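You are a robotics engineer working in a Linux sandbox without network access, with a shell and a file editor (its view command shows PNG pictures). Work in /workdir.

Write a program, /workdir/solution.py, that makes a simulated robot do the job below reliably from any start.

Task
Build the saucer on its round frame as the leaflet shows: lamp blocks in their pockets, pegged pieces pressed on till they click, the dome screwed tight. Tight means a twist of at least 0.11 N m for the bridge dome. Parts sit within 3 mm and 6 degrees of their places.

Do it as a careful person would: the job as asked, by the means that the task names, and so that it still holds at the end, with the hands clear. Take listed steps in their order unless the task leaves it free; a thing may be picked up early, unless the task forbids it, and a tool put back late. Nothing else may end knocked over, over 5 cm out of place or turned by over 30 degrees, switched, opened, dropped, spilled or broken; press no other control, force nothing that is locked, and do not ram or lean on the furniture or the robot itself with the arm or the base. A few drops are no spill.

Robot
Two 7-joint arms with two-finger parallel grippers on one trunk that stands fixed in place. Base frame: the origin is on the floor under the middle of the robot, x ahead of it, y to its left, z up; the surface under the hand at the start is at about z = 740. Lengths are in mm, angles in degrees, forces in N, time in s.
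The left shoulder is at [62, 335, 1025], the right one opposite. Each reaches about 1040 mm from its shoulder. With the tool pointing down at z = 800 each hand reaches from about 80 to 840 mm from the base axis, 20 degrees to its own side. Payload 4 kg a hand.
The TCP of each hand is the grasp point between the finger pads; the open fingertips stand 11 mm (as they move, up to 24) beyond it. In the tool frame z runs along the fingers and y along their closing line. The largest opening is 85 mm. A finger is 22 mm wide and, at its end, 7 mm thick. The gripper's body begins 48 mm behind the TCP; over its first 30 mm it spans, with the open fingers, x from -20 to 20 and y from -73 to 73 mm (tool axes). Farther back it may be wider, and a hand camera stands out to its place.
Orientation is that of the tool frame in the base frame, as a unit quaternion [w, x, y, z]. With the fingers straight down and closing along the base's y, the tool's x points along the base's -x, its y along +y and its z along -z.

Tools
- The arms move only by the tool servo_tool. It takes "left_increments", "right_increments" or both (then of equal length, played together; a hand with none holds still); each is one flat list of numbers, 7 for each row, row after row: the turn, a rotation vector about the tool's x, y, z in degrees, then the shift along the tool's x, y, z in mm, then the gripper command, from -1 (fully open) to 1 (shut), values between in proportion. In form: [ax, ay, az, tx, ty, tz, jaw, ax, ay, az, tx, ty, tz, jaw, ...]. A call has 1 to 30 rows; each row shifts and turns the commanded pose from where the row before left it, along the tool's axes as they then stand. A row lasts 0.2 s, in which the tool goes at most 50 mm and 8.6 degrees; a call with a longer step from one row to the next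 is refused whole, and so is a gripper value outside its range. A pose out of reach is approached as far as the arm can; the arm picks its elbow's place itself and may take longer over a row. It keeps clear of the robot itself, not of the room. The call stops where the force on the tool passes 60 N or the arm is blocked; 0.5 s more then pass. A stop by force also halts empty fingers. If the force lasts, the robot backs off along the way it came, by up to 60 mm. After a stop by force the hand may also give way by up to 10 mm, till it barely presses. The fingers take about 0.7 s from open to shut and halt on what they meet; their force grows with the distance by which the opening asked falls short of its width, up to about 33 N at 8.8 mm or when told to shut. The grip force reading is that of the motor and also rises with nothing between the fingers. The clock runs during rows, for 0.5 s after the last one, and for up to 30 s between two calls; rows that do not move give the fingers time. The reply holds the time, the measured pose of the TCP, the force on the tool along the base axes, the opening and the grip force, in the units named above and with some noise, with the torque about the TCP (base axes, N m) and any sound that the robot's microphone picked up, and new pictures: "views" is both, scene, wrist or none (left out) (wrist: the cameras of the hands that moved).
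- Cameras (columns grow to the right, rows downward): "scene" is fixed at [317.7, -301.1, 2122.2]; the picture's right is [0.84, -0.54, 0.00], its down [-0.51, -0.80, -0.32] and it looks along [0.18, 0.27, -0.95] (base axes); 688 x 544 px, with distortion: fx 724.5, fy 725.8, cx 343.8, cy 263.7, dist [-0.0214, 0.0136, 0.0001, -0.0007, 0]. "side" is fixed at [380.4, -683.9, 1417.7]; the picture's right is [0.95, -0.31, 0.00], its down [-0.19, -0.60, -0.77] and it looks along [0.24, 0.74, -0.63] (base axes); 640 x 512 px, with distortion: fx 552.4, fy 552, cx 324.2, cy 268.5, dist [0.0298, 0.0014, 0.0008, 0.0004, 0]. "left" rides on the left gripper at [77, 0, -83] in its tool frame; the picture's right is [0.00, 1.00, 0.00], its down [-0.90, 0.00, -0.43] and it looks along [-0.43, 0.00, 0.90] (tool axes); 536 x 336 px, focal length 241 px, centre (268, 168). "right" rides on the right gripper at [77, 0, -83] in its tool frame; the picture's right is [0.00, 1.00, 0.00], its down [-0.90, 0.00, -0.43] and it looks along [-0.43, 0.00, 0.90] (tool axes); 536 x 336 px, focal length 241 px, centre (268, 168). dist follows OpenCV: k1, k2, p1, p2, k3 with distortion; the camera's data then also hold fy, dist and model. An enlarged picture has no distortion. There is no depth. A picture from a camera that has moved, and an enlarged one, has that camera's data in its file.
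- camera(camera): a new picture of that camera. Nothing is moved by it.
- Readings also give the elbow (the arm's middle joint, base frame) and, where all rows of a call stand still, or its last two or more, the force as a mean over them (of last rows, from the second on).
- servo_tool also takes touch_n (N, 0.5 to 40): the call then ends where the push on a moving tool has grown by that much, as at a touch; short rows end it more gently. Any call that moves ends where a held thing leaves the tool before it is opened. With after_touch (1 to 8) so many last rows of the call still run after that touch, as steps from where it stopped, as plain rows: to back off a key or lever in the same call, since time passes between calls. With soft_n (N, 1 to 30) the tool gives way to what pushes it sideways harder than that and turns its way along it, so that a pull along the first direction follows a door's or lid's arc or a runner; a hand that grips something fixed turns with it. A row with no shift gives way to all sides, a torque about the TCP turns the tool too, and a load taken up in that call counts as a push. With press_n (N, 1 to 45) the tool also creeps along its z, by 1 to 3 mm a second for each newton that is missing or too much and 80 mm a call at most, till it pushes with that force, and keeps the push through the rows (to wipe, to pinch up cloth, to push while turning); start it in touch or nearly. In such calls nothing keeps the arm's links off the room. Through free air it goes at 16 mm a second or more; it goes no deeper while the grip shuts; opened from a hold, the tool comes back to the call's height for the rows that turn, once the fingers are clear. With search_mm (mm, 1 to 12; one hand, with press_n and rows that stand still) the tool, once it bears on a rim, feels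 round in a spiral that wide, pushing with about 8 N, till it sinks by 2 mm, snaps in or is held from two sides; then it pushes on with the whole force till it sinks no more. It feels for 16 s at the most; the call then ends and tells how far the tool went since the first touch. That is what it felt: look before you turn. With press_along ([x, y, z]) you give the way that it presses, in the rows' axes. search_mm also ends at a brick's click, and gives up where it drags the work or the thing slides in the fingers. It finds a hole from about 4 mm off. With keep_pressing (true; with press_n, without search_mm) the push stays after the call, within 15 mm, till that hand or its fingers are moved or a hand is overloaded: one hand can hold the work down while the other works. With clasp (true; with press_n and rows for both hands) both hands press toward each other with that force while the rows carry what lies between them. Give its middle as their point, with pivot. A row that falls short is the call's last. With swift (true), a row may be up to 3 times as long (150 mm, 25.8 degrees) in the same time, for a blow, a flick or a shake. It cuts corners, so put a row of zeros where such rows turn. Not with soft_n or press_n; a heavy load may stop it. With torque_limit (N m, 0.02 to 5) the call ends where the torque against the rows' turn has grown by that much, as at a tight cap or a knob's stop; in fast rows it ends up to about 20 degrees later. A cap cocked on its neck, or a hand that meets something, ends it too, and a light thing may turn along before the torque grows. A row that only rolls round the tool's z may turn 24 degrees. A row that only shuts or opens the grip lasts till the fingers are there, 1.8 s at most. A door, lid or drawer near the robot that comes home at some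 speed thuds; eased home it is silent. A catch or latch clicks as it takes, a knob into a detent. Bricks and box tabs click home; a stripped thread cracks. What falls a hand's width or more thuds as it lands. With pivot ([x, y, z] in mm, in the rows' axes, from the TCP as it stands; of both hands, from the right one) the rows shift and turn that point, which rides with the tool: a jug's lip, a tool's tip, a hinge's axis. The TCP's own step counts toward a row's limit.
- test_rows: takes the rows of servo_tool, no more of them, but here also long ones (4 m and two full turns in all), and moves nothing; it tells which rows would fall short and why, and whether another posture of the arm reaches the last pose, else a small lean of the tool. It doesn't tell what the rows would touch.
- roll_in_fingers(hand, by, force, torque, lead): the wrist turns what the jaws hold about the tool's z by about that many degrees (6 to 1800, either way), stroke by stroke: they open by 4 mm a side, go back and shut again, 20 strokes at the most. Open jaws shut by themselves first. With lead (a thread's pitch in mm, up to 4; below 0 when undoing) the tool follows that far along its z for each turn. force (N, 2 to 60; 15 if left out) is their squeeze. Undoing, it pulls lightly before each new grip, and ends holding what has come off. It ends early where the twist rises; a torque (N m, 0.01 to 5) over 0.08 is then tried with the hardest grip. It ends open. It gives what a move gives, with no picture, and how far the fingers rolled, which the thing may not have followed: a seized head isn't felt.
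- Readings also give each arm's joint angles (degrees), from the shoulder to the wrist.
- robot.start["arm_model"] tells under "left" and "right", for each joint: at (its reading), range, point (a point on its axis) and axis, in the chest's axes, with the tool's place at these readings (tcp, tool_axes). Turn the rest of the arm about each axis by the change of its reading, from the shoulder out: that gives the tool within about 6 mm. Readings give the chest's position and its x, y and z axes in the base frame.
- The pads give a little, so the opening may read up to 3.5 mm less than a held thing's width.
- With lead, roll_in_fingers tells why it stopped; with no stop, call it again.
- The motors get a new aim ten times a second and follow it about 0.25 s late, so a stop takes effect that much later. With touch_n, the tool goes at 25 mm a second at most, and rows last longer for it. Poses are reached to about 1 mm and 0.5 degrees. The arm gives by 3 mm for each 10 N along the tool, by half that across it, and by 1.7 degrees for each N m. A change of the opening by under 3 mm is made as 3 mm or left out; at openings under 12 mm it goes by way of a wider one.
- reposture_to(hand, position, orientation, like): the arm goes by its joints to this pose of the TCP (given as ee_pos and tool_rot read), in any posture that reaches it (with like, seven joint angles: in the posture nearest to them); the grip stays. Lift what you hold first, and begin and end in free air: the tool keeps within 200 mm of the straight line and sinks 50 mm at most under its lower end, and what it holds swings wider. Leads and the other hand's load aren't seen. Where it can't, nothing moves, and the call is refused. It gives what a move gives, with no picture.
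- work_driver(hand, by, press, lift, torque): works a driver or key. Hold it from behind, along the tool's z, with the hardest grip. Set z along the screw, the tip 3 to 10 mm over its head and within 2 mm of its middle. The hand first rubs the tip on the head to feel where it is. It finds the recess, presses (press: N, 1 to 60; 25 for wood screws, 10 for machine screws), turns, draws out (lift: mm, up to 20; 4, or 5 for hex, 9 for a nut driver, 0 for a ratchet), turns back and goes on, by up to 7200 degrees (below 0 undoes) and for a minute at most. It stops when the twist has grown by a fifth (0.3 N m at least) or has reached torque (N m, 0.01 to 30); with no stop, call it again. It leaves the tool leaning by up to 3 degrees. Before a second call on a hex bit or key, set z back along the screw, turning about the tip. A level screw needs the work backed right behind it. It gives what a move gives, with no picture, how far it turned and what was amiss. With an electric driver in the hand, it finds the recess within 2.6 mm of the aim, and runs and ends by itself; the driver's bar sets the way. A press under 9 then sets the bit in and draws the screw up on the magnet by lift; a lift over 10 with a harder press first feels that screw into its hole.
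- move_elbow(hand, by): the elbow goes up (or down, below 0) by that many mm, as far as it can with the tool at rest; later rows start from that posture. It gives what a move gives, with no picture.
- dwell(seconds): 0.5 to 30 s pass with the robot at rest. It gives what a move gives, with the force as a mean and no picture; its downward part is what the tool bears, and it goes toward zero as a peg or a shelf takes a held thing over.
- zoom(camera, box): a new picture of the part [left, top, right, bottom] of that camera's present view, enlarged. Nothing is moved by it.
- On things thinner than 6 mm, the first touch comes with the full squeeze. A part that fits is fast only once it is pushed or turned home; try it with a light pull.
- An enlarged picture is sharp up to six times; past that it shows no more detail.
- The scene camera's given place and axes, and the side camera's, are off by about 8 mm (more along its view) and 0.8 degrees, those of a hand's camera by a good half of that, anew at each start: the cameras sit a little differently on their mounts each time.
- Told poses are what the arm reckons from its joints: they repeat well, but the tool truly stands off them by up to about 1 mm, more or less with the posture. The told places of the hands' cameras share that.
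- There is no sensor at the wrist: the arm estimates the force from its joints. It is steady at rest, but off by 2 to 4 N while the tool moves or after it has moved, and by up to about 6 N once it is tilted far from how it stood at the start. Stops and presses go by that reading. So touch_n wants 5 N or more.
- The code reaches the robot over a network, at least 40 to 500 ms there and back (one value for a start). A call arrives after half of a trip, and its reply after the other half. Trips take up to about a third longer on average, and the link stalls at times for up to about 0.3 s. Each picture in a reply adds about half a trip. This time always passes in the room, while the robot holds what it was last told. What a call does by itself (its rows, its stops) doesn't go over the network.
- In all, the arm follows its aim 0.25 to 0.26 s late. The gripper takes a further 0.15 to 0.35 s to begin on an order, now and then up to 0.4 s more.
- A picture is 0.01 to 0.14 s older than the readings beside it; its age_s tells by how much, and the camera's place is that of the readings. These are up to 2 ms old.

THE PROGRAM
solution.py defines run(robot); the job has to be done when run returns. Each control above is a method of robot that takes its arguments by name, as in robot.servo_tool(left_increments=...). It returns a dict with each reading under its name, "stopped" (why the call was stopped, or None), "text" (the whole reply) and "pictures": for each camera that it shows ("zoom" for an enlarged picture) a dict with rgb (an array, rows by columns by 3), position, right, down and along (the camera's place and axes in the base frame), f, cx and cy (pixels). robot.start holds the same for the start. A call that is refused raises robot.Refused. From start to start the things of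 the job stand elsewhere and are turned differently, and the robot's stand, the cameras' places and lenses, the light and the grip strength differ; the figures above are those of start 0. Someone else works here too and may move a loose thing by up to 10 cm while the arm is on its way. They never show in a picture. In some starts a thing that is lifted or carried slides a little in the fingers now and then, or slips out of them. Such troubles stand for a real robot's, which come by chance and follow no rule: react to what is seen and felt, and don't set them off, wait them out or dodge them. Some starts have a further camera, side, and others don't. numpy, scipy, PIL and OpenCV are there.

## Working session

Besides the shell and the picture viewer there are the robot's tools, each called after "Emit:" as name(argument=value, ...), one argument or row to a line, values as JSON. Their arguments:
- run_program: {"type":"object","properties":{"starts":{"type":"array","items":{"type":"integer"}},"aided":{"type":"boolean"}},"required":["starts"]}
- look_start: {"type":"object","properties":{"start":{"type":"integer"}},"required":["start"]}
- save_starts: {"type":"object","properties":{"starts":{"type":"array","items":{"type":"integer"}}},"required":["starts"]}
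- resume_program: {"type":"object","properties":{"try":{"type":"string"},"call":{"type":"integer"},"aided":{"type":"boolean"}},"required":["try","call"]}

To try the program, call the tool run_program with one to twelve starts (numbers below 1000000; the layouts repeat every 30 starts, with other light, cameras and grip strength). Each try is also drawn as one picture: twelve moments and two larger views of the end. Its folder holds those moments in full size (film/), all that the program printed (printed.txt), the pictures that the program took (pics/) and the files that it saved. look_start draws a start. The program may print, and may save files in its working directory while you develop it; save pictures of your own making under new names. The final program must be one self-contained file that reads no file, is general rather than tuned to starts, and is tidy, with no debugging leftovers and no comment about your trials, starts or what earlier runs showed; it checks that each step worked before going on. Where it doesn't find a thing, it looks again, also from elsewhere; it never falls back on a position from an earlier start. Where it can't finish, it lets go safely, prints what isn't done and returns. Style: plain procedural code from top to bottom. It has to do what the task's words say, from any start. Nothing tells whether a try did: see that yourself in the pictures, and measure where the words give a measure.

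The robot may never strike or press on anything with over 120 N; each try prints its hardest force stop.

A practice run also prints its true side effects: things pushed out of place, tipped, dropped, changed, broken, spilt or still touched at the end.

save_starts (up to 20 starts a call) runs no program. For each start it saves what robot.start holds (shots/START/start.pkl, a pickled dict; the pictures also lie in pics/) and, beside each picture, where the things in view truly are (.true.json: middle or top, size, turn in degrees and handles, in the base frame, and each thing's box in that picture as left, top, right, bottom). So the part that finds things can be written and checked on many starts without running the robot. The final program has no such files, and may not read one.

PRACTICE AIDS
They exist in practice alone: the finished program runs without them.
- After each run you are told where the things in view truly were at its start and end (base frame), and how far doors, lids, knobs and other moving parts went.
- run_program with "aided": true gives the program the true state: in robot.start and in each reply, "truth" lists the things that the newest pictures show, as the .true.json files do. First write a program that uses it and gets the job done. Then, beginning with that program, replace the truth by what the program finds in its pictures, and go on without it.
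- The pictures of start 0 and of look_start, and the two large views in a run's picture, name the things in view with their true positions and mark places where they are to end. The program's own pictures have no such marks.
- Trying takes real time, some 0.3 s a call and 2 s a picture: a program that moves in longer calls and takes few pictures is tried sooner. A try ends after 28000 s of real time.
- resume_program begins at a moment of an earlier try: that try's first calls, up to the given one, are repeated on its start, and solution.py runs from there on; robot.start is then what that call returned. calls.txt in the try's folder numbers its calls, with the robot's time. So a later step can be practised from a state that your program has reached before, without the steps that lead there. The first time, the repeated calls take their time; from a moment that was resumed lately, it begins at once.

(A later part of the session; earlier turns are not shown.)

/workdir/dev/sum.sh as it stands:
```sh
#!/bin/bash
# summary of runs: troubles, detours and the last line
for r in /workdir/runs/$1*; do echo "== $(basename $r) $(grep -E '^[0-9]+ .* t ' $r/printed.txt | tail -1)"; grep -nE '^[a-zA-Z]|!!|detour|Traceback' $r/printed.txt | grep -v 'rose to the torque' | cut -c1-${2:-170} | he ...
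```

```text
truly, at the end (base frame, mm): window lamp block middle [661.0, -133.0, 759.0], turned -6.0 degrees; window lamp block middle [660.0, 54.0, 759.0], turned -174.0 degrees; window lamp block middle [743.0, 21.0, 759.0], turned -50.0 degrees; window lamp block middle [587.0, -84.0, 759.0], turned -62.0 degrees; window lamp block middle [587.0, 4.0, 759.0], turned 62.0 degrees; window lamp block middle [743.0, -100.0, 759.0], turned 50.0 degrees; bridge tower middle [671.0, -41.0, 776.0], turned -75.0 degrees; red hatch deck panel middle [742.0, 22.0, 765.0], turned -90.0 degrees; yellow hatch deck panel middle [660.0, 48.0, 766.0], turned -90.0 degrees; blue hatch deck panel middle [592.0, 8.0, 765.0], turned -90.0 degrees; green hatch deck panel middle [592.0, -89.0, 765.0], turned -90.0 degrees; orange hatch deck panel middle [660.0, -128.0, 766.0], turned -90.0 degrees; black hatch deck panel middle [742.0, -101.0, 766.0], turned -90.0 degrees; purple band hull piece middle [685.0, -1.0, 772.0], turned -90.0 degrees; white band hull piece middle [627.0, -40.0, 772.0], turned -90.0 degrees; teal band hull piece middle [686.0, -78.0, 772.0], turned -90.0 degrees
0, 1.5]
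    held 31.6 0.68 [-0.3, 0.26, -0.03] [0.04, -0.01, 0.01]
    held 31.6 0.66 [-0.01, 0.03, 0.01] [-0.02, -0.05, -0.0]
    lowered stopped in row 7 (right hand): the force on the tool changed by as much as was asked; the commanded pose now lies on the row's line, as far along as the tool got [0.29, 0.64, 2.86] [-1.3, 1.4, 1.8] 10.06 0.0
    inspect dome right 0.88 [0.88, 0.87, 0.86, 0.78, 0.78, 0.77, 0.56, 0.56] [528.9, 61.11, 756.34] 0.44
    sits 174.1 -44.58 0.0
    pregrasp right 0 48 0.26 0.91 [-0.08, -0.07, 0.12]
    down None [0.23, 0.08, -0.55] [-0.8, 0.3, 2.6]
    gap 31.9 32 [-0.7, 0.7, 2.2]
    held 31.9 0.86 [-0.12, -0.06, -0.05] [-0.07, -0.49, -0.0]
    held 31.9 0.79 [0.03, 0.08, 0.12] [0.02, 0.03, -0.0]
    frame 0.82 [0.12, 0.07, 0.19] 0.09
    align 0.28 23.15 0.26
    held 31.9 0.81 [-0.05, -0.0, 0.13] [0.1, -0.01, 0.0]
    frame 0.83 [-0.23, -0.18, -0.21] 0.09
    align 0.16 11.96 0.34
    touch True [0.18, -0.23, 4.26] [-2.0, 1.5, 2.8] [] 1332.5
    end [0.18, -0.23, 4.26]
    roll ['time: 1395.2', 'hardest press of base, trunk or arm so far: 72 N', 'stops so far: 1', 'fingers rolled: 790.0', 'strokes: 5'] [671.0, -40.1, 823.7] 47.6
    !! stopped roll_in_fingers the twist at the wrist rose to the torque asked for
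    roll ['time: 1464.3', 'hardest press of base, trunk or arm so far: 72 N', 'stops so far: 1', 'fingers rolled: 630.0', 'strokes: 6', 'stopped: the twist at the wrist rose to the torque asked for'] [671.7, -40.1, 822.9] 48.1
    frame 0.79 [0.17, 0.21, -0.02] 0.13
    placed 0.83
    sits 0.11 0.19 0.41
19 beacon t 1469.9 cpu 70
    inspect beacon right 0.93 [0.93, 0.92, 0.62, 0.58, 0.58, 0.58, 0.57, 0.54] [874.06, -331.83, 746.75] 0.28
    sits 313.71 -51.05 0.0
    pregrasp right 20 29.6 20.04 0.89 [-0.0, -0.21, -0.01]
    down None [0.96, -0.01, -0.22] [-0.5, 1.5, 0.2]
    gap 13.3 13.6 [-0.4, 1.6, 0.2]
    held 13.3 0.87 [-0.29, -0.03, -0.11] [-0.03, 0.04, -0.01]
    held 13.3 0.8 [0.05, -0.03, 0.07] [-0.02, 0.01, -0.01]
    frame 0.84 [0.67, 0.03, -0.02] 0.05
    align 0.81 22.84 0.36
    held 13.3 0.75 [-0.01, 0.01, 0.03] [0.01, 0.01, 0.0]
    frame 0.83 [-0.15, 0.12, 0.13] 0.05
    align 0.54 12.51 0.26
    touch True [0.01, 0.15, 6.68] [-1.6, 0.3, 3.5] [] 1502.2
    press ['the right tool went since the first touch: [-0.4, -0.3, -6.6]', 'heard: snap'] [-0.8, 0.1, 3.7] 13.3 1506.2
    end [-0.39, -0.05, -0.12]
    frame 0.87 [-0.05, 0.2, 0.03] 0.03
    placed 0.66
    sits 0.92 -0.09 0.39
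The saucer is built.

start 5: the program ran to its end; ended at 1419 s after 625 calls; force stops 0; side effects: none; picture: runs/019_start5/film.png
truly, at the start (base frame, mm): window lamp block middle [391.0, -42.0, 756.0], turned 8.0 degrees; window lamp block middle [371.0, -102.0, 753.0], turned -23.0 degrees; window lamp block middle [364.0, 70.0, 744.0], turned -18.0 degrees; window lamp block middle [412.0, 128.0, 756.0], turned 63.0 degrees; window lamp block middle [406.0, -3.0, 756.0], turned 0.0 degrees; window lamp block middle [366.0, 4.0, 744.0], turned 85.0 degrees; bridge tower middle [425.0, -320.0, 768.0], turned -179.0 degrees; red hatch deck panel middle [538.0, 274.0, 757.0], turned -126.0 degrees; yellow hatch deck panel middle [435.0, 413.0, 757.0], turned 178.0 degrees; blue hatch deck panel middle [665.0, 418.0, 757.0], turned -39.0 degrees; green hatch deck panel middle [536.0, 418.0, 757.0], turned 64.0 degrees; orange hatch deck panel middle [688.0, 284.0, 757.0], turned -65.0 degrees; black hatch deck panel middle [440.0, 270.0, 757.0], turned -53.0 degrees; purple band hull piece middle [676.0, -140.0, 764.0], turned 119.0 degrees; white band hull piece middle [439.0, -155.0, 764.0], turned 87.0 degrees; teal band hull piece middle [537.0, -155.0, 764.0], turned -22.0 degrees
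truly, at the end (base frame, mm): window lamp block middle [486.0, 17.0, 759.0], turned -63.0 degrees; window lamp block middle [642.0, 121.0, 759.0], turned -50.0 degrees; window lamp block middle [642.0, -1.0, 759.0], turned -131.0 degrees; window lamp block middle [487.0, 105.0, 759.0], turned 61.0 degrees; window lamp block middle [561.0, 154.0, 759.0], turned 6.0 degrees; window lamp block middle [560.0, -33.0, 759.0], turned 174.0 degrees; bridge tower middle [570.0, 60.0, 776.0], turned -179.0 degrees; red hatch deck panel middle [641.0, 121.0, 765.0], turned -90.0 degrees; yellow hatch deck panel middle [560.0, 149.0, 765.0], turned -90.0 degrees; blue hatch deck panel middle [491.0, 109.0, 765.0], turned -90.0 degrees; green hatch deck panel middle [491.0, 12.0, 765.0], turned -90.0 degrees; orange hatch deck panel middle [558.0, -28.0, 765.0], turned -90.0 degrees; black hatch deck panel middle [641.0, -2.0, 766.0], turned -90.0 degrees; purple band hull piece middle [585.0, 99.0, 772.0], turned -90.0 degrees; white band hull piece middle [526.0, 61.0, 772.0], turned -91.0 degrees; teal band hull piece middle [585.0, 22.0, 772.0], turned -90.0 degrees
, 0.5] [703.85, -313.45, 752.96] 29.87
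    mat 0.86 [-0.25, 0.23, -0.02]
    sits 395.54 -48.35 29.85
    detour [('right', 32, 32.5, [455.0, -142.0, 750.0], 0)]
    pregrasp right 32.5 38 9.98 0.77 [-0.22, 0.26, 0.1]
    down None [-1.21, -0.99, -3.36] [-0.7, 0.5, 0.1]
    gap 30.8 32 [-0.4, 1.0, 0.0]
    held 30.8 0.77 [-0.5, 0.12, -0.16] [0.06, 0.49, 0.02]
    held 30.8 0.83 [0.77, -0.11, -0.45] [-0.07, -1.03, -0.03]
    lowered None [-0.26, 0.48, 0.75] [-0.1, 0.8, 0.9] 20.54 0.0
    inspect dome right 0.82 [0.82, 0.82, 0.8, 0.76, 0.76, 0.74, 0.61, 0.56] [454.7, -142.4, 756.84] 7.16
    sits 231.37 -44.52 6.66
    pregrasp right 0 48 6.71 0.73 [-0.16, -0.08, 0.04]
    down None [-0.27, 1.12, -1.5] [-0.2, 0.7, 1.2]
    gap 31.5 32 [-0.2, 0.0, 1.1]
    held 31.5 0.62 [0.98, 0.06, 0.29] [0.04, -0.26, 0.0]
    held 31.5 0.69 [0.16, 0.07, 0.01] [0.02, -0.33, 0.0]
    frame 0.87 [0.27, 0.32, -0.05] -0.45
    align 1.81 22.08 0.22
    held 31.5 0.66 [0.02, 0.02, -0.07] [-0.06, -0.21, -0.0]
    frame 0.86 [-0.16, 0.07, 0.4] -0.44
    align 0.41 12.34 0.32
    touch True [-0.21, 0.08, 4.55] [-1.5, -1.8, -0.7] [] 1238.3
    end [-0.21, 0.08, 4.55]
    roll ['time: 1302.7', 'fingers rolled: 870.0', 'strokes: 6'] [568.9, 59.8, 825.3] 47.1
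    !! stopped roll_in_fingers the twist at the wrist rose to the torque asked for
    roll ['time: 1369.0', 'fingers rolled: 579.0', 'strokes: 6', 'stopped: the twist at the wrist rose to the torque asked for'] [569.0, 59.8, 825.2] 47.1
    frame 0.81 [-0.2, 0.23, -0.32] -0.33
    placed 0.92
    sits 0.07 0.06 0.29
19 beacon t 1374.0 cpu 86
    inspect beacon right 0.87 [0.87, 0.87, 0.55, 0.55, 0.53, 0.51, 0.51, 0.44] [736.17, -242.13, 745.6] 0.26
    sits 310.49 -52.68 0.0
    pregrasp right 5 29.6 4.93 0.81 [-0.07, 0.0, 0.05]
    down None [-1.24, -0.45, 0.5] [-1.1, 0.3, -0.2]
    gap 13.3 13.6 [-1.0, 0.3, 0.0]
    held 13.3 0.69 [0.05, 0.08, -0.08] [0.0, 0.08, -0.0]
    held 13.3 0.79 [0.13, 0.01, 0.0] [-0.02, -0.01, -0.0]
    frame 0.85 [0.05, -0.09, -0.24] -0.28
    align 0.65 24.42 0.25
    held 13.3 0.71 [0.02, 0.01, -0.02] [-0.02, 0.04, -0.0]
    frame 0.83 [-0.01, -0.24, -0.35] -0.29
    align 0.11 12.09 0.26
    touch True [-0.19, -0.37, 6.38] [-2.2, -0.8, 3.0] [] 1402.0
    press ['the right tool went since the first touch: [0.1, -0.1, -8.2]', 'heard: snap'] [-2.0, -0.6, 3.7] 13.3 1405.7
    end [-0.19, -0.07, -2.32]
    frame 0.85 [-0.07, -0.05, 0.23] -0.23
    placed 0.94
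    sits 0.12 0.29 0.8
The saucer is built.

start 15: the program ran to its end; ended at 1395 s after 616 calls; force stops 0; side effects: none; picture: runs/019_start15/film.png
truly, at the start (base frame, mm): window lamp block middle [483.0, 54.0, 756.0], turned 24.0 degrees; window lamp block middle [525.0, 0.0, 756.0], turned 71.0 degrees; window lamp block middle [515.0, 141.0, 756.0], turned -158.0 degrees; window lamp block middle [484.0, 26.0, 756.0], turned -168.0 degrees; window lamp block middle [471.0, -214.0, 753.0], turned -146.0 degrees; window lamp block middle [506.0, -45.0, 756.0], turned 0.0 degrees; bridge tower middle [730.0, -280.0, 768.0], turned -164.0 degrees; red hatch deck panel middle [616.0, 267.0, 757.0], turned 87.0 degrees; yellow hatch deck panel middle [535.0, 413.0, 757.0], turned 178.0 degrees; blue hatch deck panel middle [810.0, 439.0, 755.0], turned -105.0 degrees; green hatch deck panel middle [647.0, 406.0, 757.0], turned 95.0 degrees; orange hatch deck panel middle [769.0, 309.0, 757.0], turned -175.0 degrees; black hatch deck panel middle [484.0, 254.0, 757.0], turned -32.0 degrees; purple band hull piece middle [789.0, -136.0, 764.0], turned 141.0 degrees; white band hull piece middle [540.0, -154.0, 764.0], turned 87.0 degrees; teal band hull piece middle [637.0, -155.0, 764.0], turned -22.0 degrees
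truly, at the end (base frame, mm): window lamp block middle [742.0, -1.0, 759.0], turned 50.0 degrees; window lamp block middle [661.0, 154.0, 759.0], turned 6.0 degrees; window lamp block middle [587.0, 104.0, 759.0], turned -118.0 degrees; window lamp block middle [661.0, -34.0, 759.0], turned 174.0 degrees; window lamp block middle [587.0, 16.0, 759.0], turned 117.0 degrees; window lamp block middle [742.0, 121.0, 759.0], turned -50.0 degrees; bridge tower middle [670.0, 60.0, 776.0], turned -134.0 degrees; red hatch deck panel middle [741.0, 122.0, 765.0], turned -90.0 degrees; yellow hatch deck panel middle [660.0, 148.0, 765.0], turned -90.0 degrees; blue hatch deck panel middle [592.0, 109.0, 765.0], turned -90.0 degrees; green hatch deck panel middle [592.0, 11.0, 765.0], turned -90.0 degrees; orange hatch deck panel middle [660.0, -28.0, 765.0], turned -90.0 degrees; black hatch deck panel middle [741.0, -1.0, 766.0], turned -90.0 degrees; purple band hull piece middle [686.0, 99.0, 772.0], turned -90.0 degrees; white band hull piece middle [627.0, 60.0, 772.0], turned -90.0 degrees; teal band hull piece middle [686.0, 22.0, 772.0], turned -90.0 degrees
 0.86 [0.86, 0.86, 0.79, 0.77, 0.77, 0.75, 0.59, 0.57] [528.32, -62.55, 755.74] 0.44
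    sits 188.02 -44.74 0.0
    pregrasp left 0 48 0.26 0.72 [-0.49, -0.76, -0.03]
    down None [0.78, -0.45, 0.72] [0.7, -0.5, 1.2]
    gap 31.6 32 [0.5, -0.4, 1.2]
    held 31.6 0.68 [-0.5, 0.43, -0.3] [-0.18, -0.88, 0.0]
    held 31.6 0.73 [-0.02, -0.13, -0.06] [-0.14, -0.33, -0.0]
    frame 0.85 [-0.72, -0.07, 1.75] 0.23
    align 1.83 22.62 0.33
    held 31.6 0.8 [0.08, -0.09, -0.2] [0.04, -0.39, 0.0]
    frame 0.85 [-0.09, 0.1, 0.25] 0.32
    align 0.2 11.84 0.69
    touch True [0.13, -1.49, 2.64] [1.2, -2.1, 1.3] [] 1176.7
    end [0.13, -1.49, 2.64]
    roll ['time: 1245.5', 'fingers rolled: 1010.0', 'strokes: 6'] [670.5, 61.3, 823.0] 46.8
    !! stopped roll_in_fingers the twist at the wrist rose to the torque asked for
    roll ['time: 1299.7', 'fingers rolled: 425.0', 'strokes: 5', 'stopped: the twist at the wrist rose to the torque asked for'] [670.2, 60.0, 821.8] 46.8
    frame 0.86 [-0.16, 0.27, 0.19] 0.26
    placed 0.9
    sits 0.14 0.44 0.39
19 beacon t 1304.7 cpu 73
    inspect beacon right 0.95 [0.95, 0.95, 0.64, 0.62, 0.62, 0.61, 0.6, 0.58] [875.36, -258.46, 746.24] 0.21
    sits 338.74 -53.34 0.0
    detour [('right', 13.6, 26.5, [539.0, -50.0, 750.0], 0)]
    pregrasp right 26.5 29.6 20.15 0.88 [0.1, 0.09, -0.0]
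    down None [1.31, 0.59, 0.84] [0.4, -2.2, -0.3]
    gap 13.6 13.6 [0.4, -2.2, -0.1]
    held 13.6 0.88 [0.1, 0.0, -0.04] [0.01, 0.09, 0.0]
    held 13.6 0.88 [0.06, -0.01, -0.06] [-0.01, -0.01, -0.0]
    lowered None [-0.06, 0.3, 0.53] [0.1, -1.6, -0.2] 19.91 0.0
    inspect beacon right 0.72 [0.71, 0.71, 0.52, 0.5, 0.5, 0.48, 0.48, 0.41] [540.27, -49.88, 756.86] 0.3
    sits 246.14 -42.74 0.0
    pregrasp left 10 29.6 10.02 0.92 [-1.38, 0.33, 0.12]
    down None [-0.16, 0.37, -0.54] [1.5, 0.4, 1.6]
    gap 13.2 13.6 [0.9, 0.2, 0.7]
    held 13.2 0.83 [-0.99, 0.02, -0.29] [-0.0, 0.15, 0.0]
    held 13.2 0.78 [-0.13, 0.0, -0.07] [0.01, -0.06, 0.0]
    frame 0.89 [-0.05, -0.32, -0.14] 0.21
    align 0.12 25.42 0.22
    held 13.2 0.75 [0.03, -0.04, -0.03] [0.01, -0.02, 0.0]
    frame 0.88 [-0.16, 0.36, -0.02] 0.15
    align 0.24 13.05 0.21
    touch True [0.27, 0.06, 6.04] [1.2, -0.1, 2.8] [] 1378.5
    press ['the left tool went since the first touch: [-0.4, 0.1, -6.6]', 'heard: snap'] [0.7, 0.1, 2.6] 13.2 1382.1
    end [-0.03, -0.04, -0.86]
    frame 0.88 [0.25, -0.34, -0.3] 0.15
    placed 0.93
    sits 0.31 0.44 0.18
The saucer is built.

start 21: the program ran to its end; ended at 1247 s after 585 calls; force stops 0; side effects: none; picture: runs/019_start21/film.png
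truly, at the start (base frame, mm): window lamp block middle [502.0, 420.0, 756.0], turned 19.0 degrees; window lamp block middle [330.0, 136.0, 756.0], turned -75.0 degrees; window lamp block middle [375.0, 118.0, 756.0], turned 15.0 degrees; window lamp block middle [332.0, -224.0, 756.0], turned 174.0 degrees; window lamp block middle [379.0, 218.0, 756.0], turned -100.0 degrees; window lamp block middle [337.0, 4.0, 756.0], turned -89.0 degrees; bridge tower middle [545.0, -240.0, 768.0], turned -90.0 degrees; red hatch deck panel middle [488.0, 324.0, 757.0], turned -126.0 degrees; yellow hatch deck panel middle [343.0, 516.0, 757.0], turned 140.0 degrees; blue hatch deck panel middle [633.0, 479.0, 757.0], turned 176.0 degrees; green hatch deck panel middle [507.0, 537.0, 756.0], turned -155.0 degrees; orange hatch deck panel middle [581.0, 320.0, 757.0], turned 8.0 degrees; black hatch deck panel middle [390.0, 320.0, 757.0], turned -53.0 degrees; purple band hull piece middle [638.0, -77.0, 764.0], turned -77.0 degrees; white band hull piece middle [379.0, -85.0, 764.0], turned -73.0 degrees; teal band hull piece middle [487.0, -105.0, 764.0], turned -22.0 degrees
truly, at the end (base frame, mm): window lamp block middle [437.0, 154.0, 759.0], turned 62.0 degrees; window lamp block middle [593.0, 49.0, 759.0], turned 50.0 degrees; window lamp block middle [437.0, 65.0, 759.0], turned -62.0 degrees; window lamp block middle [510.0, 16.0, 759.0], turned 174.0 degrees; window lamp block middle [510.0, 204.0, 759.0], turned -174.0 degrees; window lamp block middle [593.0, 170.0, 759.0], turned -50.0 degrees; bridge tower middle [521.0, 109.0, 776.0], turned -90.0 degrees; red hatch deck panel middle [591.0, 171.0, 766.0], turned -90.0 degrees; yellow hatch deck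 panel middle [509.0, 198.0, 766.0], turned -90.0 degrees; blue hatch deck panel middle [441.0, 158.0, 766.0], turned -90.0 degrees; green hatch deck panel middle [441.0, 61.0, 766.0], turned -90.0 degrees; orange hatch deck panel middle [509.0, 21.0, 765.0], turned -90.0 degrees; black hatch deck panel middle [591.0, 48.0, 765.0], turned -90.0 degrees; purple band hull piece middle [535.0, 148.0, 772.0], turned -90.0 degrees; white band hull piece middle [477.0, 110.0, 772.0], turned -90.0 degrees; teal band hull piece middle [535.0, 71.0, 772.0], turned -90.0 degrees
.14, -0.11] [-0.34, -0.29, -0.02]
    held 54.0 0.87 [0.01, 0.03, -0.07] [-0.05, 0.04, 0.01]
    frame 0.89 [-0.21, -0.22, 0.1] -0.26
    align 0.36 59.79 0.12
    held 54.0 0.82 [0.02, -0.01, 0.0] [-0.0, 0.03, -0.0]
    frame 0.88 [0.17, -0.08, -0.06] -0.28
    align 0.59 48.59 0.06
    touch False [0.57, 0.49, 0.19] [0.8, 1.2, 1.7] [] 1037.7
    end [0.57, 0.49, 0.19]
    frame 0.87 [0.0, 0.04, 0.06] -0.24
    placed 0.8
    sits 0.6 0.16 0.13
18 dome t 1042.4 cpu 77
    inspect dome right 0.83 [0.83, 0.83, 0.75, 0.75, 0.75, 0.73, 0.57, 0.55] [706.15, -158.95, 745.92] 0.54
    sits 327.33 -54.49 0.0
    pregrasp right 0 48 0.0 0.91 [0.3, -0.08, 0.17]
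    down None [2.53, 0.2, -0.49] [1.0, 0.3, -1.6]
    gap 31.9 32 [0.2, 0.5, -0.6]
    held 31.9 0.81 [0.4, 0.04, 0.29] [0.08, -0.14, -0.0]
    held 31.9 0.86 [-0.06, 0.08, 0.12] [-0.1, -0.02, -0.0]
    frame 0.86 [0.05, -0.29, -0.0] -0.25
    align 1.31 22.26 0.22
    held 31.9 0.84 [-0.03, -0.0, 0.04] [-0.03, -0.16, -0.0]
    frame 0.85 [0.09, 0.2, -0.04] -0.27
    align 0.74 12.62 0.14
    touch True [-0.13, 0.08, 4.53] [-0.6, 1.2, -0.4] [] 1070.3
    end [-0.13, 0.08, 4.53]
    roll ['time: 1132.2', 'fingers rolled: 790.0', 'strokes: 5'] [520.1, 109.9, 823.1] 47.7
    !! stopped roll_in_fingers the twist at the wrist rose to the torque asked for
    roll ['time: 1198.9', 'fingers rolled: 630.0', 'strokes: 6', 'stopped: the twist at the wrist rose to the torque asked for'] [520.1, 110.0, 822.4] 47.2
    frame 0.81 [-0.13, 0.11, 0.11] -0.28
    placed 0.87
    sits 0.29 0.38 0.31
19 beacon t 1203.5 cpu 78
    inspect beacon right 0.87 [0.87, 0.87, 0.58, 0.58, 0.57, 0.56, 0.53, 0.52] [606.29, -183.08, 755.64] 0.46
    sits 292.41 -41.84 0.0
    pregrasp right 0 29.6 0.36 0.97 [0.04, -0.08, 0.04]
    down None [-0.62, 0.11, -0.16] [-0.1, 1.7, 0.0]
    gap 13.2 13.6 [-0.3, 1.9, 0.1]
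    held 13.2 0.92 [0.53, 0.02, 0.2] [-0.0, -0.06, -0.0]
    held 13.2 0.88 [0.04, 0.03, 0.07] [0.03, 0.07, -0.0]
    frame 0.82 [0.24, 0.25, -0.13] -0.27
    align 1.0 23.84 0.22
    held 13.2 0.89 [-0.03, -0.01, 0.03] [-0.04, 0.06, 0.0]
    frame 0.8 [-0.1, -0.02, -0.16] -0.26
    align 0.79 12.46 0.14
    touch True [0.02, 0.12, 6.37] [-0.8, 0.7, 0.4] [] 1229.5
    press ['the right tool went since the first touch: [-0.1, -0.1, -9.3]', 'heard: snap'] [0.0, 0.8, 0.2] 13.2 1233.1
    end [0.12, 0.02, -3.33]
    frame 0.84 [-0.07, 0.27, -0.15] -0.34
    placed 0.94
    sits 0.13 0.39 0.31
    move_elbow right
The saucer is built.

start 28: the program ran to its end; ended at 1630 s after 738 calls; force stops 0; side effects: none; picture: runs/019_start28/film.png
truly, at the start (base frame, mm): window lamp block middle [368.0, 320.0, 756.0], turned 51.0 degrees; window lamp block middle [359.0, 39.0, 756.0], turned 62.0 degrees; window lamp block middle [341.0, -24.0, 756.0], turned -85.0 degrees; window lamp block middle [357.0, -57.0, 756.0], turned 0.0 degrees; window lamp block middle [323.0, -63.0, 746.0], turned -91.0 degrees; window lamp block middle [317.0, -286.0, 744.0], turned -66.0 degrees; bridge tower middle [545.0, -340.0, 768.0], turned -90.0 degrees; red hatch deck panel middle [467.0, 198.0, 757.0], turned 84.0 degrees; yellow hatch deck panel middle [345.0, 434.0, 755.0], turned 139.0 degrees; blue hatch deck panel middle [663.0, 368.0, 754.0], turned 121.0 degrees; green hatch deck panel middle [486.0, 368.0, 757.0], turned 64.0 degrees; orange hatch deck panel middle [631.0, 205.0, 757.0], turned 50.0 degrees; black hatch deck panel middle [339.0, 191.0, 757.0], turned -170.0 degrees; purple band hull piece middle [578.0, -236.0, 764.0],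 turned -27.0 degrees; white band hull piece middle [368.0, -190.0, 764.0], turned -76.0 degrees; teal band hull piece middle [461.0, -206.0, 764.0], turned 179.0 degrees
truly, at the end (base frame, mm): window lamp block middle [510.0, 104.0, 759.0], turned 6.0 degrees; window lamp block middle [511.0, -84.0, 759.0], turned -6.0 degrees; window lamp block middle [593.0, 70.0, 759.0], turned -50.0 degrees; window lamp block middle [437.0, 54.0, 759.0], turned 62.0 degrees; window lamp block middle [593.0, -51.0, 759.0], turned 50.0 degrees; window lamp block middle [438.0, -34.0, 759.0], turned -62.0 degrees; bridge tower middle [520.0, 11.0, 776.0], turned 90.0 degrees; red hatch deck panel middle [591.0, 72.0, 765.0], turned -90.0 degrees; yellow hatch deck panel middle [509.0, 98.0, 765.0], turned -90.0 degrees; blue hatch deck panel middle [441.0, 58.0, 766.0], turned -90.0 degrees; green hatch deck panel middle [442.0, -39.0, 765.0], turned -90.0 degrees; orange hatch deck panel middle [510.0, -78.0, 765.0], turned -90.0 degrees; black hatch deck panel middle [591.0, -51.0, 765.0], turned -90.0 degrees; purple band hull piece middle [535.0, 49.0, 772.0], turned -90.0 degrees; white band hull piece middle [477.0, 10.0, 772.0], turned -90.0 degrees; teal band hull piece middle [535.0, -28.0, 772.0], turned -90.0 degrees
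 0.02, 0.72] [0.21, 0.08, 0.01]
    held 52.5 0.87 [-0.07, -0.0, 0.1] [-0.03, -0.08, 0.01]
    frame 0.88 [-0.3, 0.2, 0.3] 0.05
    align 1.01 58.93 0.22
    held 52.5 0.86 [0.01, -0.0, -0.01] [0.01, 0.02, 0.01]
    frame 0.87 [0.15, -0.18, -0.03] 0.02
    align 0.45 48.49 0.05
    touch False [-0.14, 0.47, 0.19] [-0.4, 0.0, 4.6] [] 1420.6
    end [-0.14, 0.47, 0.19]
    frame 0.86 [-0.12, 0.07, 0.03] 0.07
    placed 0.76
    sits 0.42 0.3 0.15
18 dome t 1425.7 cpu 174
    inspect dome right 0.83 [0.8, 0.79, 0.78, 0.74, 0.72, 0.62, 0.58, 0.54] [674.8, -252.61, 745.93] 0.74
    mat 0.74 [0.33, 0.0, -0.07]
    sits 304.42 -55.3 0.0
    pregrasp right 0 41 0.26 0.9 [0.29, -0.24, 0.2]
    down None [1.03, 1.14, -1.79] [0.2, 1.5, 4.5]
    gap 31.9 32 [0.3, 1.5, 4.9]
    held 31.9 0.75 [-0.03, 0.08, -0.01] [0.13, -0.04, -0.0]
    held 31.9 0.82 [-0.09, 0.11, -0.18] [-0.16, -0.61, -0.0]
    frame 0.89 [0.19, 0.11, -0.16] 0.13
    align 0.11 22.18 0.6
    held 31.9 0.82 [0.04, 0.03, -0.06] [-0.08, -0.31, 0.0]
    frame 0.88 [-0.08, -0.1, -0.01] 0.13
    align 0.54 11.85 0.28
    touch True [0.24, -0.33, 4.75] [0.8, -0.2, 3.6] [] 1451.7
    end [0.24, -0.33, 4.75]
    roll ['time: 1515.4', 'fingers rolled: 840.0', 'strokes: 6'] [520.6, 10.0, 823.2] 47.6
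    !! stopped roll_in_fingers the twist at the wrist rose to the torque asked for
    roll ['time: 1582.7', 'fingers rolled: 579.0', 'strokes: 6', 'stopped: the twist at the wrist rose to the torque asked for'] [520.9, 10.5, 822.3] 47.3
    frame 0.83 [0.03, 0.12, -0.22] 0.16
    placed 0.85
    sits 0.25 0.38 0.21
19 beacon t 1587.3 cpu 175
    inspect beacon right 0.75 [0.75, 0.75, 0.46, 0.46, 0.41, 0.4, 0.4, 0.36] [797.53, -256.52, 745.91] 0.95
    sits 325.69 -51.75 0.0
    pregrasp right 5 29.6 5.05 0.82 [0.17, 0.06, 0.03]
    down None [-1.68, -0.71, 0.43] [0.5, 1.7, 2.9]
    gap 13.3 13.6 [0.7, 1.6, 3.2]
    held 13.3 0.7 [1.01, 0.06, 0.4] [-0.0, -0.07, -0.0]
    held 13.3 0.71 [0.06, 0.03, 0.09] [-0.01, -0.02, -0.0]
    frame 0.84 [0.23, -0.35, -0.21] 0.25
    align 0.64 23.59 0.12
    held 13.3 0.68 [-0.02, 0.02, 0.03] [0.03, -0.01, 0.0]
    frame 0.83 [-0.12, -0.07, -0.16] 0.27
    align 0.41 12.22 0.14
    touch True [0.22, -0.31, 6.91] [1.6, 1.3, 3.7] [] 1614.6
    press ['the right tool went since the first touch: [-0.2, -0.1, -6.1]', 'heard: snap'] [0.7, 0.6, 4.2] 13.3 1618.2
    end [0.02, -0.11, 0.61]
    frame 0.86 [0.22, 0.22, 0.2] 0.22
    placed 0.93
    sits 0.34 0.15 0.25
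The saucer is built.
```

```bash
cd /workdir; dev/sum.sh 019 130 14; df -h . | tail -1
```

```text
== 019_start0 19 beacon t 1465.4 cpu 82
93:    detour [('left', 24, 21.0, [530.0, -25.0, 754.0], 90)]
102:    detour [('right', 24, 18.0, [523.0, -24.0, 752.0], 25)]
131:    detour [('left', 12.4, 15.0, [522.0, -27.0, 754.0], 90)]
141:    detour [('right', 12.4, 34.5, [568.0, -68.0, 754.0], 90)]
150:    detour [('right', 24, 18.0, [503.0, 37.0, 752.0], 25)]
178:    detour [('right', 24, 18.0, [523.0, -24.0, 752.0], 25)]
388:white hull: it has slid too far in the fingers
412:    detour [('right', 45.2, 4.0, [571.0, -82.0, 750.0], 0)]
479:    detour [('right', 32, 0, [537.0, -59.0, 749.0], 0)]
510:    detour [('right', 13.6, 10, [541.0, -57.0, 749.0], 0)]
535:The saucer is built.
== 019_start15 19 beacon t 1304.7 cpu 73
186:    detour [('left', 45.8, 39.0, [638.0, 375.0, 749.0], 0)]
295:teal hull: the fingers met something
348:    detour [('right', 45.2, 9.0, [571.0, -85.0, 750.0], 0)]
415:    detour [('right', 32, 0, [527.0, -62.0, 750.0], 0)]
445:    detour [('right', 13.6, 26.5, [539.0, -50.0, 750.0], 0)]
470:The saucer is built.
== 019_start18 7 yellow panel t 1151.0 cpu 269
37:lamp: no way to grip it was found
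48:lamp: it can't be made out in the fingers
57:lamp: it can't be made out in the fingers
66:lamp: it can't be made out in the fingers
70:lamp: no way to grip it was found
97:    !! stopped servo_tool stopped in row 11 (left hand): the arm was blocked; the commanded pose is now the measured one
98:lamp: the arm was stopped on its way
134:lamp: no way to grip it was found
137:lamp: no way to grip it was found
306:    !! stopped servo_tool stopped in row 10 (left hand): the arm was blocked (upper arm on something outside); the commanded p
307:yellow panel: the arm was stopped on its way
311:    !! stopped servo_tool stopped in row 4 (left hand): the arm was blocked (upper arm on something outside); the commanded po
312:yellow panel: the arm was stopped on its way
313:    !! stopped servo_tool stopped in row 8 (left hand): the arm was blocked (upper arm on something outside); the commanded po
== 019_start20 19 beacon t 1585.1 cpu 97
40:    detour [('right', 24, 21.0, [373.0, -113.0, 749.0], 0)]
123:    detour [('left', 24, 18.0, [371.0, 155.0, 751.0], 25)]
152:    detour [('right', 24, 18.0, [371.0, -33.0, 751.0], 25)]
260:black panel: the fingers missed it
404:    detour [('right', 27.5, 12.0, [494.0, -197.0, 887.0], 51), ('left', 26, 10, [458.0, -240.0, 750.0], 0)]
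497:The saucer is built.
== 019_start21 19 beacon t 1203.5 cpu 78
94:lamp: the fingers missed it
358:white hull: it has slid too far in the fingers
478:The saucer is built.
== 019_start22 15 purple hull t 1176.5 cpu 62
80:    detour [('left', 24, 21.0, [503.0, 87.0, 750.0], 0)]
145:    detour [('right', 12.4, 24.0, [477.0, -129.0, 754.0], 90)]
154:    detour [('right', 24, 18.0, [472.0, 45.0, 751.0], 25)]
349:white hull: it has slid too far in the fingers
389:purple hull: it was not found
405:purple hull: it was not found
420:purple hull: it was not found
437:purple hull: it was not found
453:purple hull: it was not found
470:purple hull: it was not found
490:purple hull: it was not found
505:purple hull: it was not found
521:purple hull: it was not found
541:purple hull: it was not found
== 019_start23 15 purple hull t 1669.6 cpu 210
39:lamp: no way to grip it was found
42:lamp: no way to grip it was found
114:    detour [('left', 24, 18.0, [419.0, 167.0, 754.0], 90)]
123:    detour [('left', 24, 18.0, [423.0, -27.0, 752.0], 25)]
151:    detour [('left', 24, 18.0, [422.0, -27.0, 752.0], 25)]
180:    detour [('right', 24, 18.0, [422.0, -24.0, 752.0], 25)]
207:    detour [('left', 24, 18.0, [422.0, -27.0, 752.0], 25)]
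414:white hull: it can't be lifted
424:white hull: it does not sit right
443:white hull: it does not sit right
452:white hull: it does not sit right
506:purple hull: it can't be made out in the fingers
536:purple hull: it has slid too far in the fingers
569:purple hull: it has slid too far in the fingers
== 019_start24 19 beacon t 1669.6 cpu 225
111:    detour [('right', 24, 21.0, [371.0, 95.0, 751.0], 25)]
139:    detour [('right', 24, 33.5, [371.0, -89.0, 759.0], 120)]
148:    detour [('right', 24, 18.0, [371.0, 95.0, 751.0], 25)]
205:board: it was not found
237:board: it was not found
269:board: it was not found
581:The saucer is built.
== 019_start26 
2:the frame could not be measured
3:Not done: lamp, lamp, lamp, lamp, lamp, lamp, board, yellow panel, blue panel, red panel, black panel, orange panel, green panel
== 019_start28 19 beacon t 1587.3 cpu 175
57:lamp: the fingers missed it
98:    detour [('right', 24, 21.0, [375.0, -71.0, 749.0], 0)]
126:lamp: no way to grip it was found
170:lamp: no way to grip it was found
175:lamp: no way to grip it was found
197:lamp: no way to grip it was found
201:lamp: no way to grip it was found
224:lamp: no way to grip it was found
229:lamp: no way to grip it was found
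252:lamp: no way to grip it was found
256:lamp: no way to grip it was found
279:    detour [('left', 24, 39.5, [373.0, -80.0, 751.0], 20)]
580:The saucer is built.
== 019_start29 19 beacon t 1469.9 cpu 70
74:    detour [('right', 24, 21.0, [525.0, 49.0, 750.0], 0)]
121:    detour [('left', 24, 21.0, [522.0, 69.0, 751.0], 25)]
149:    detour [('left', 9, 15.0, [522.0, 68.0, 755.0], 25)]
197:    !! stopped servo_tool stopped in row 12 (left hand): the arm was blocked (upper arm on something outside); the commanded p
198:yellow panel: the arm was stopped on its way
407:    !! stopped servo_tool stopped in row 8 (right hand): the held thing left the tool; the commanded pose is now the measured 
408:tower: the arm was stopped on its way
409:tower: it slipped out of the fingers
436:    detour [('right', 32, 26.0, [529.0, 61.0, 750.0], 0)]
482:The saucer is built.
== 019_start5 19 beacon t 1374.0 cpu 86
57:lamp: it is no longer where it was
98:    detour [('left', 12.4, 15.0, [427.0, 150.0, 754.0], 90)]
107:    detour [('left', 24, 32.0, [423.0, 143.0, 751.0], 20)]
135:    detour [('left', 24, 18.0, [401.0, 75.0, 751.0], 25)]
449:    detour [('right', 32, 32.5, [455.0, -142.0, 750.0], 0)]
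495:The saucer is built.
/dev/vda        252G  6.2G   75G   8% /
```

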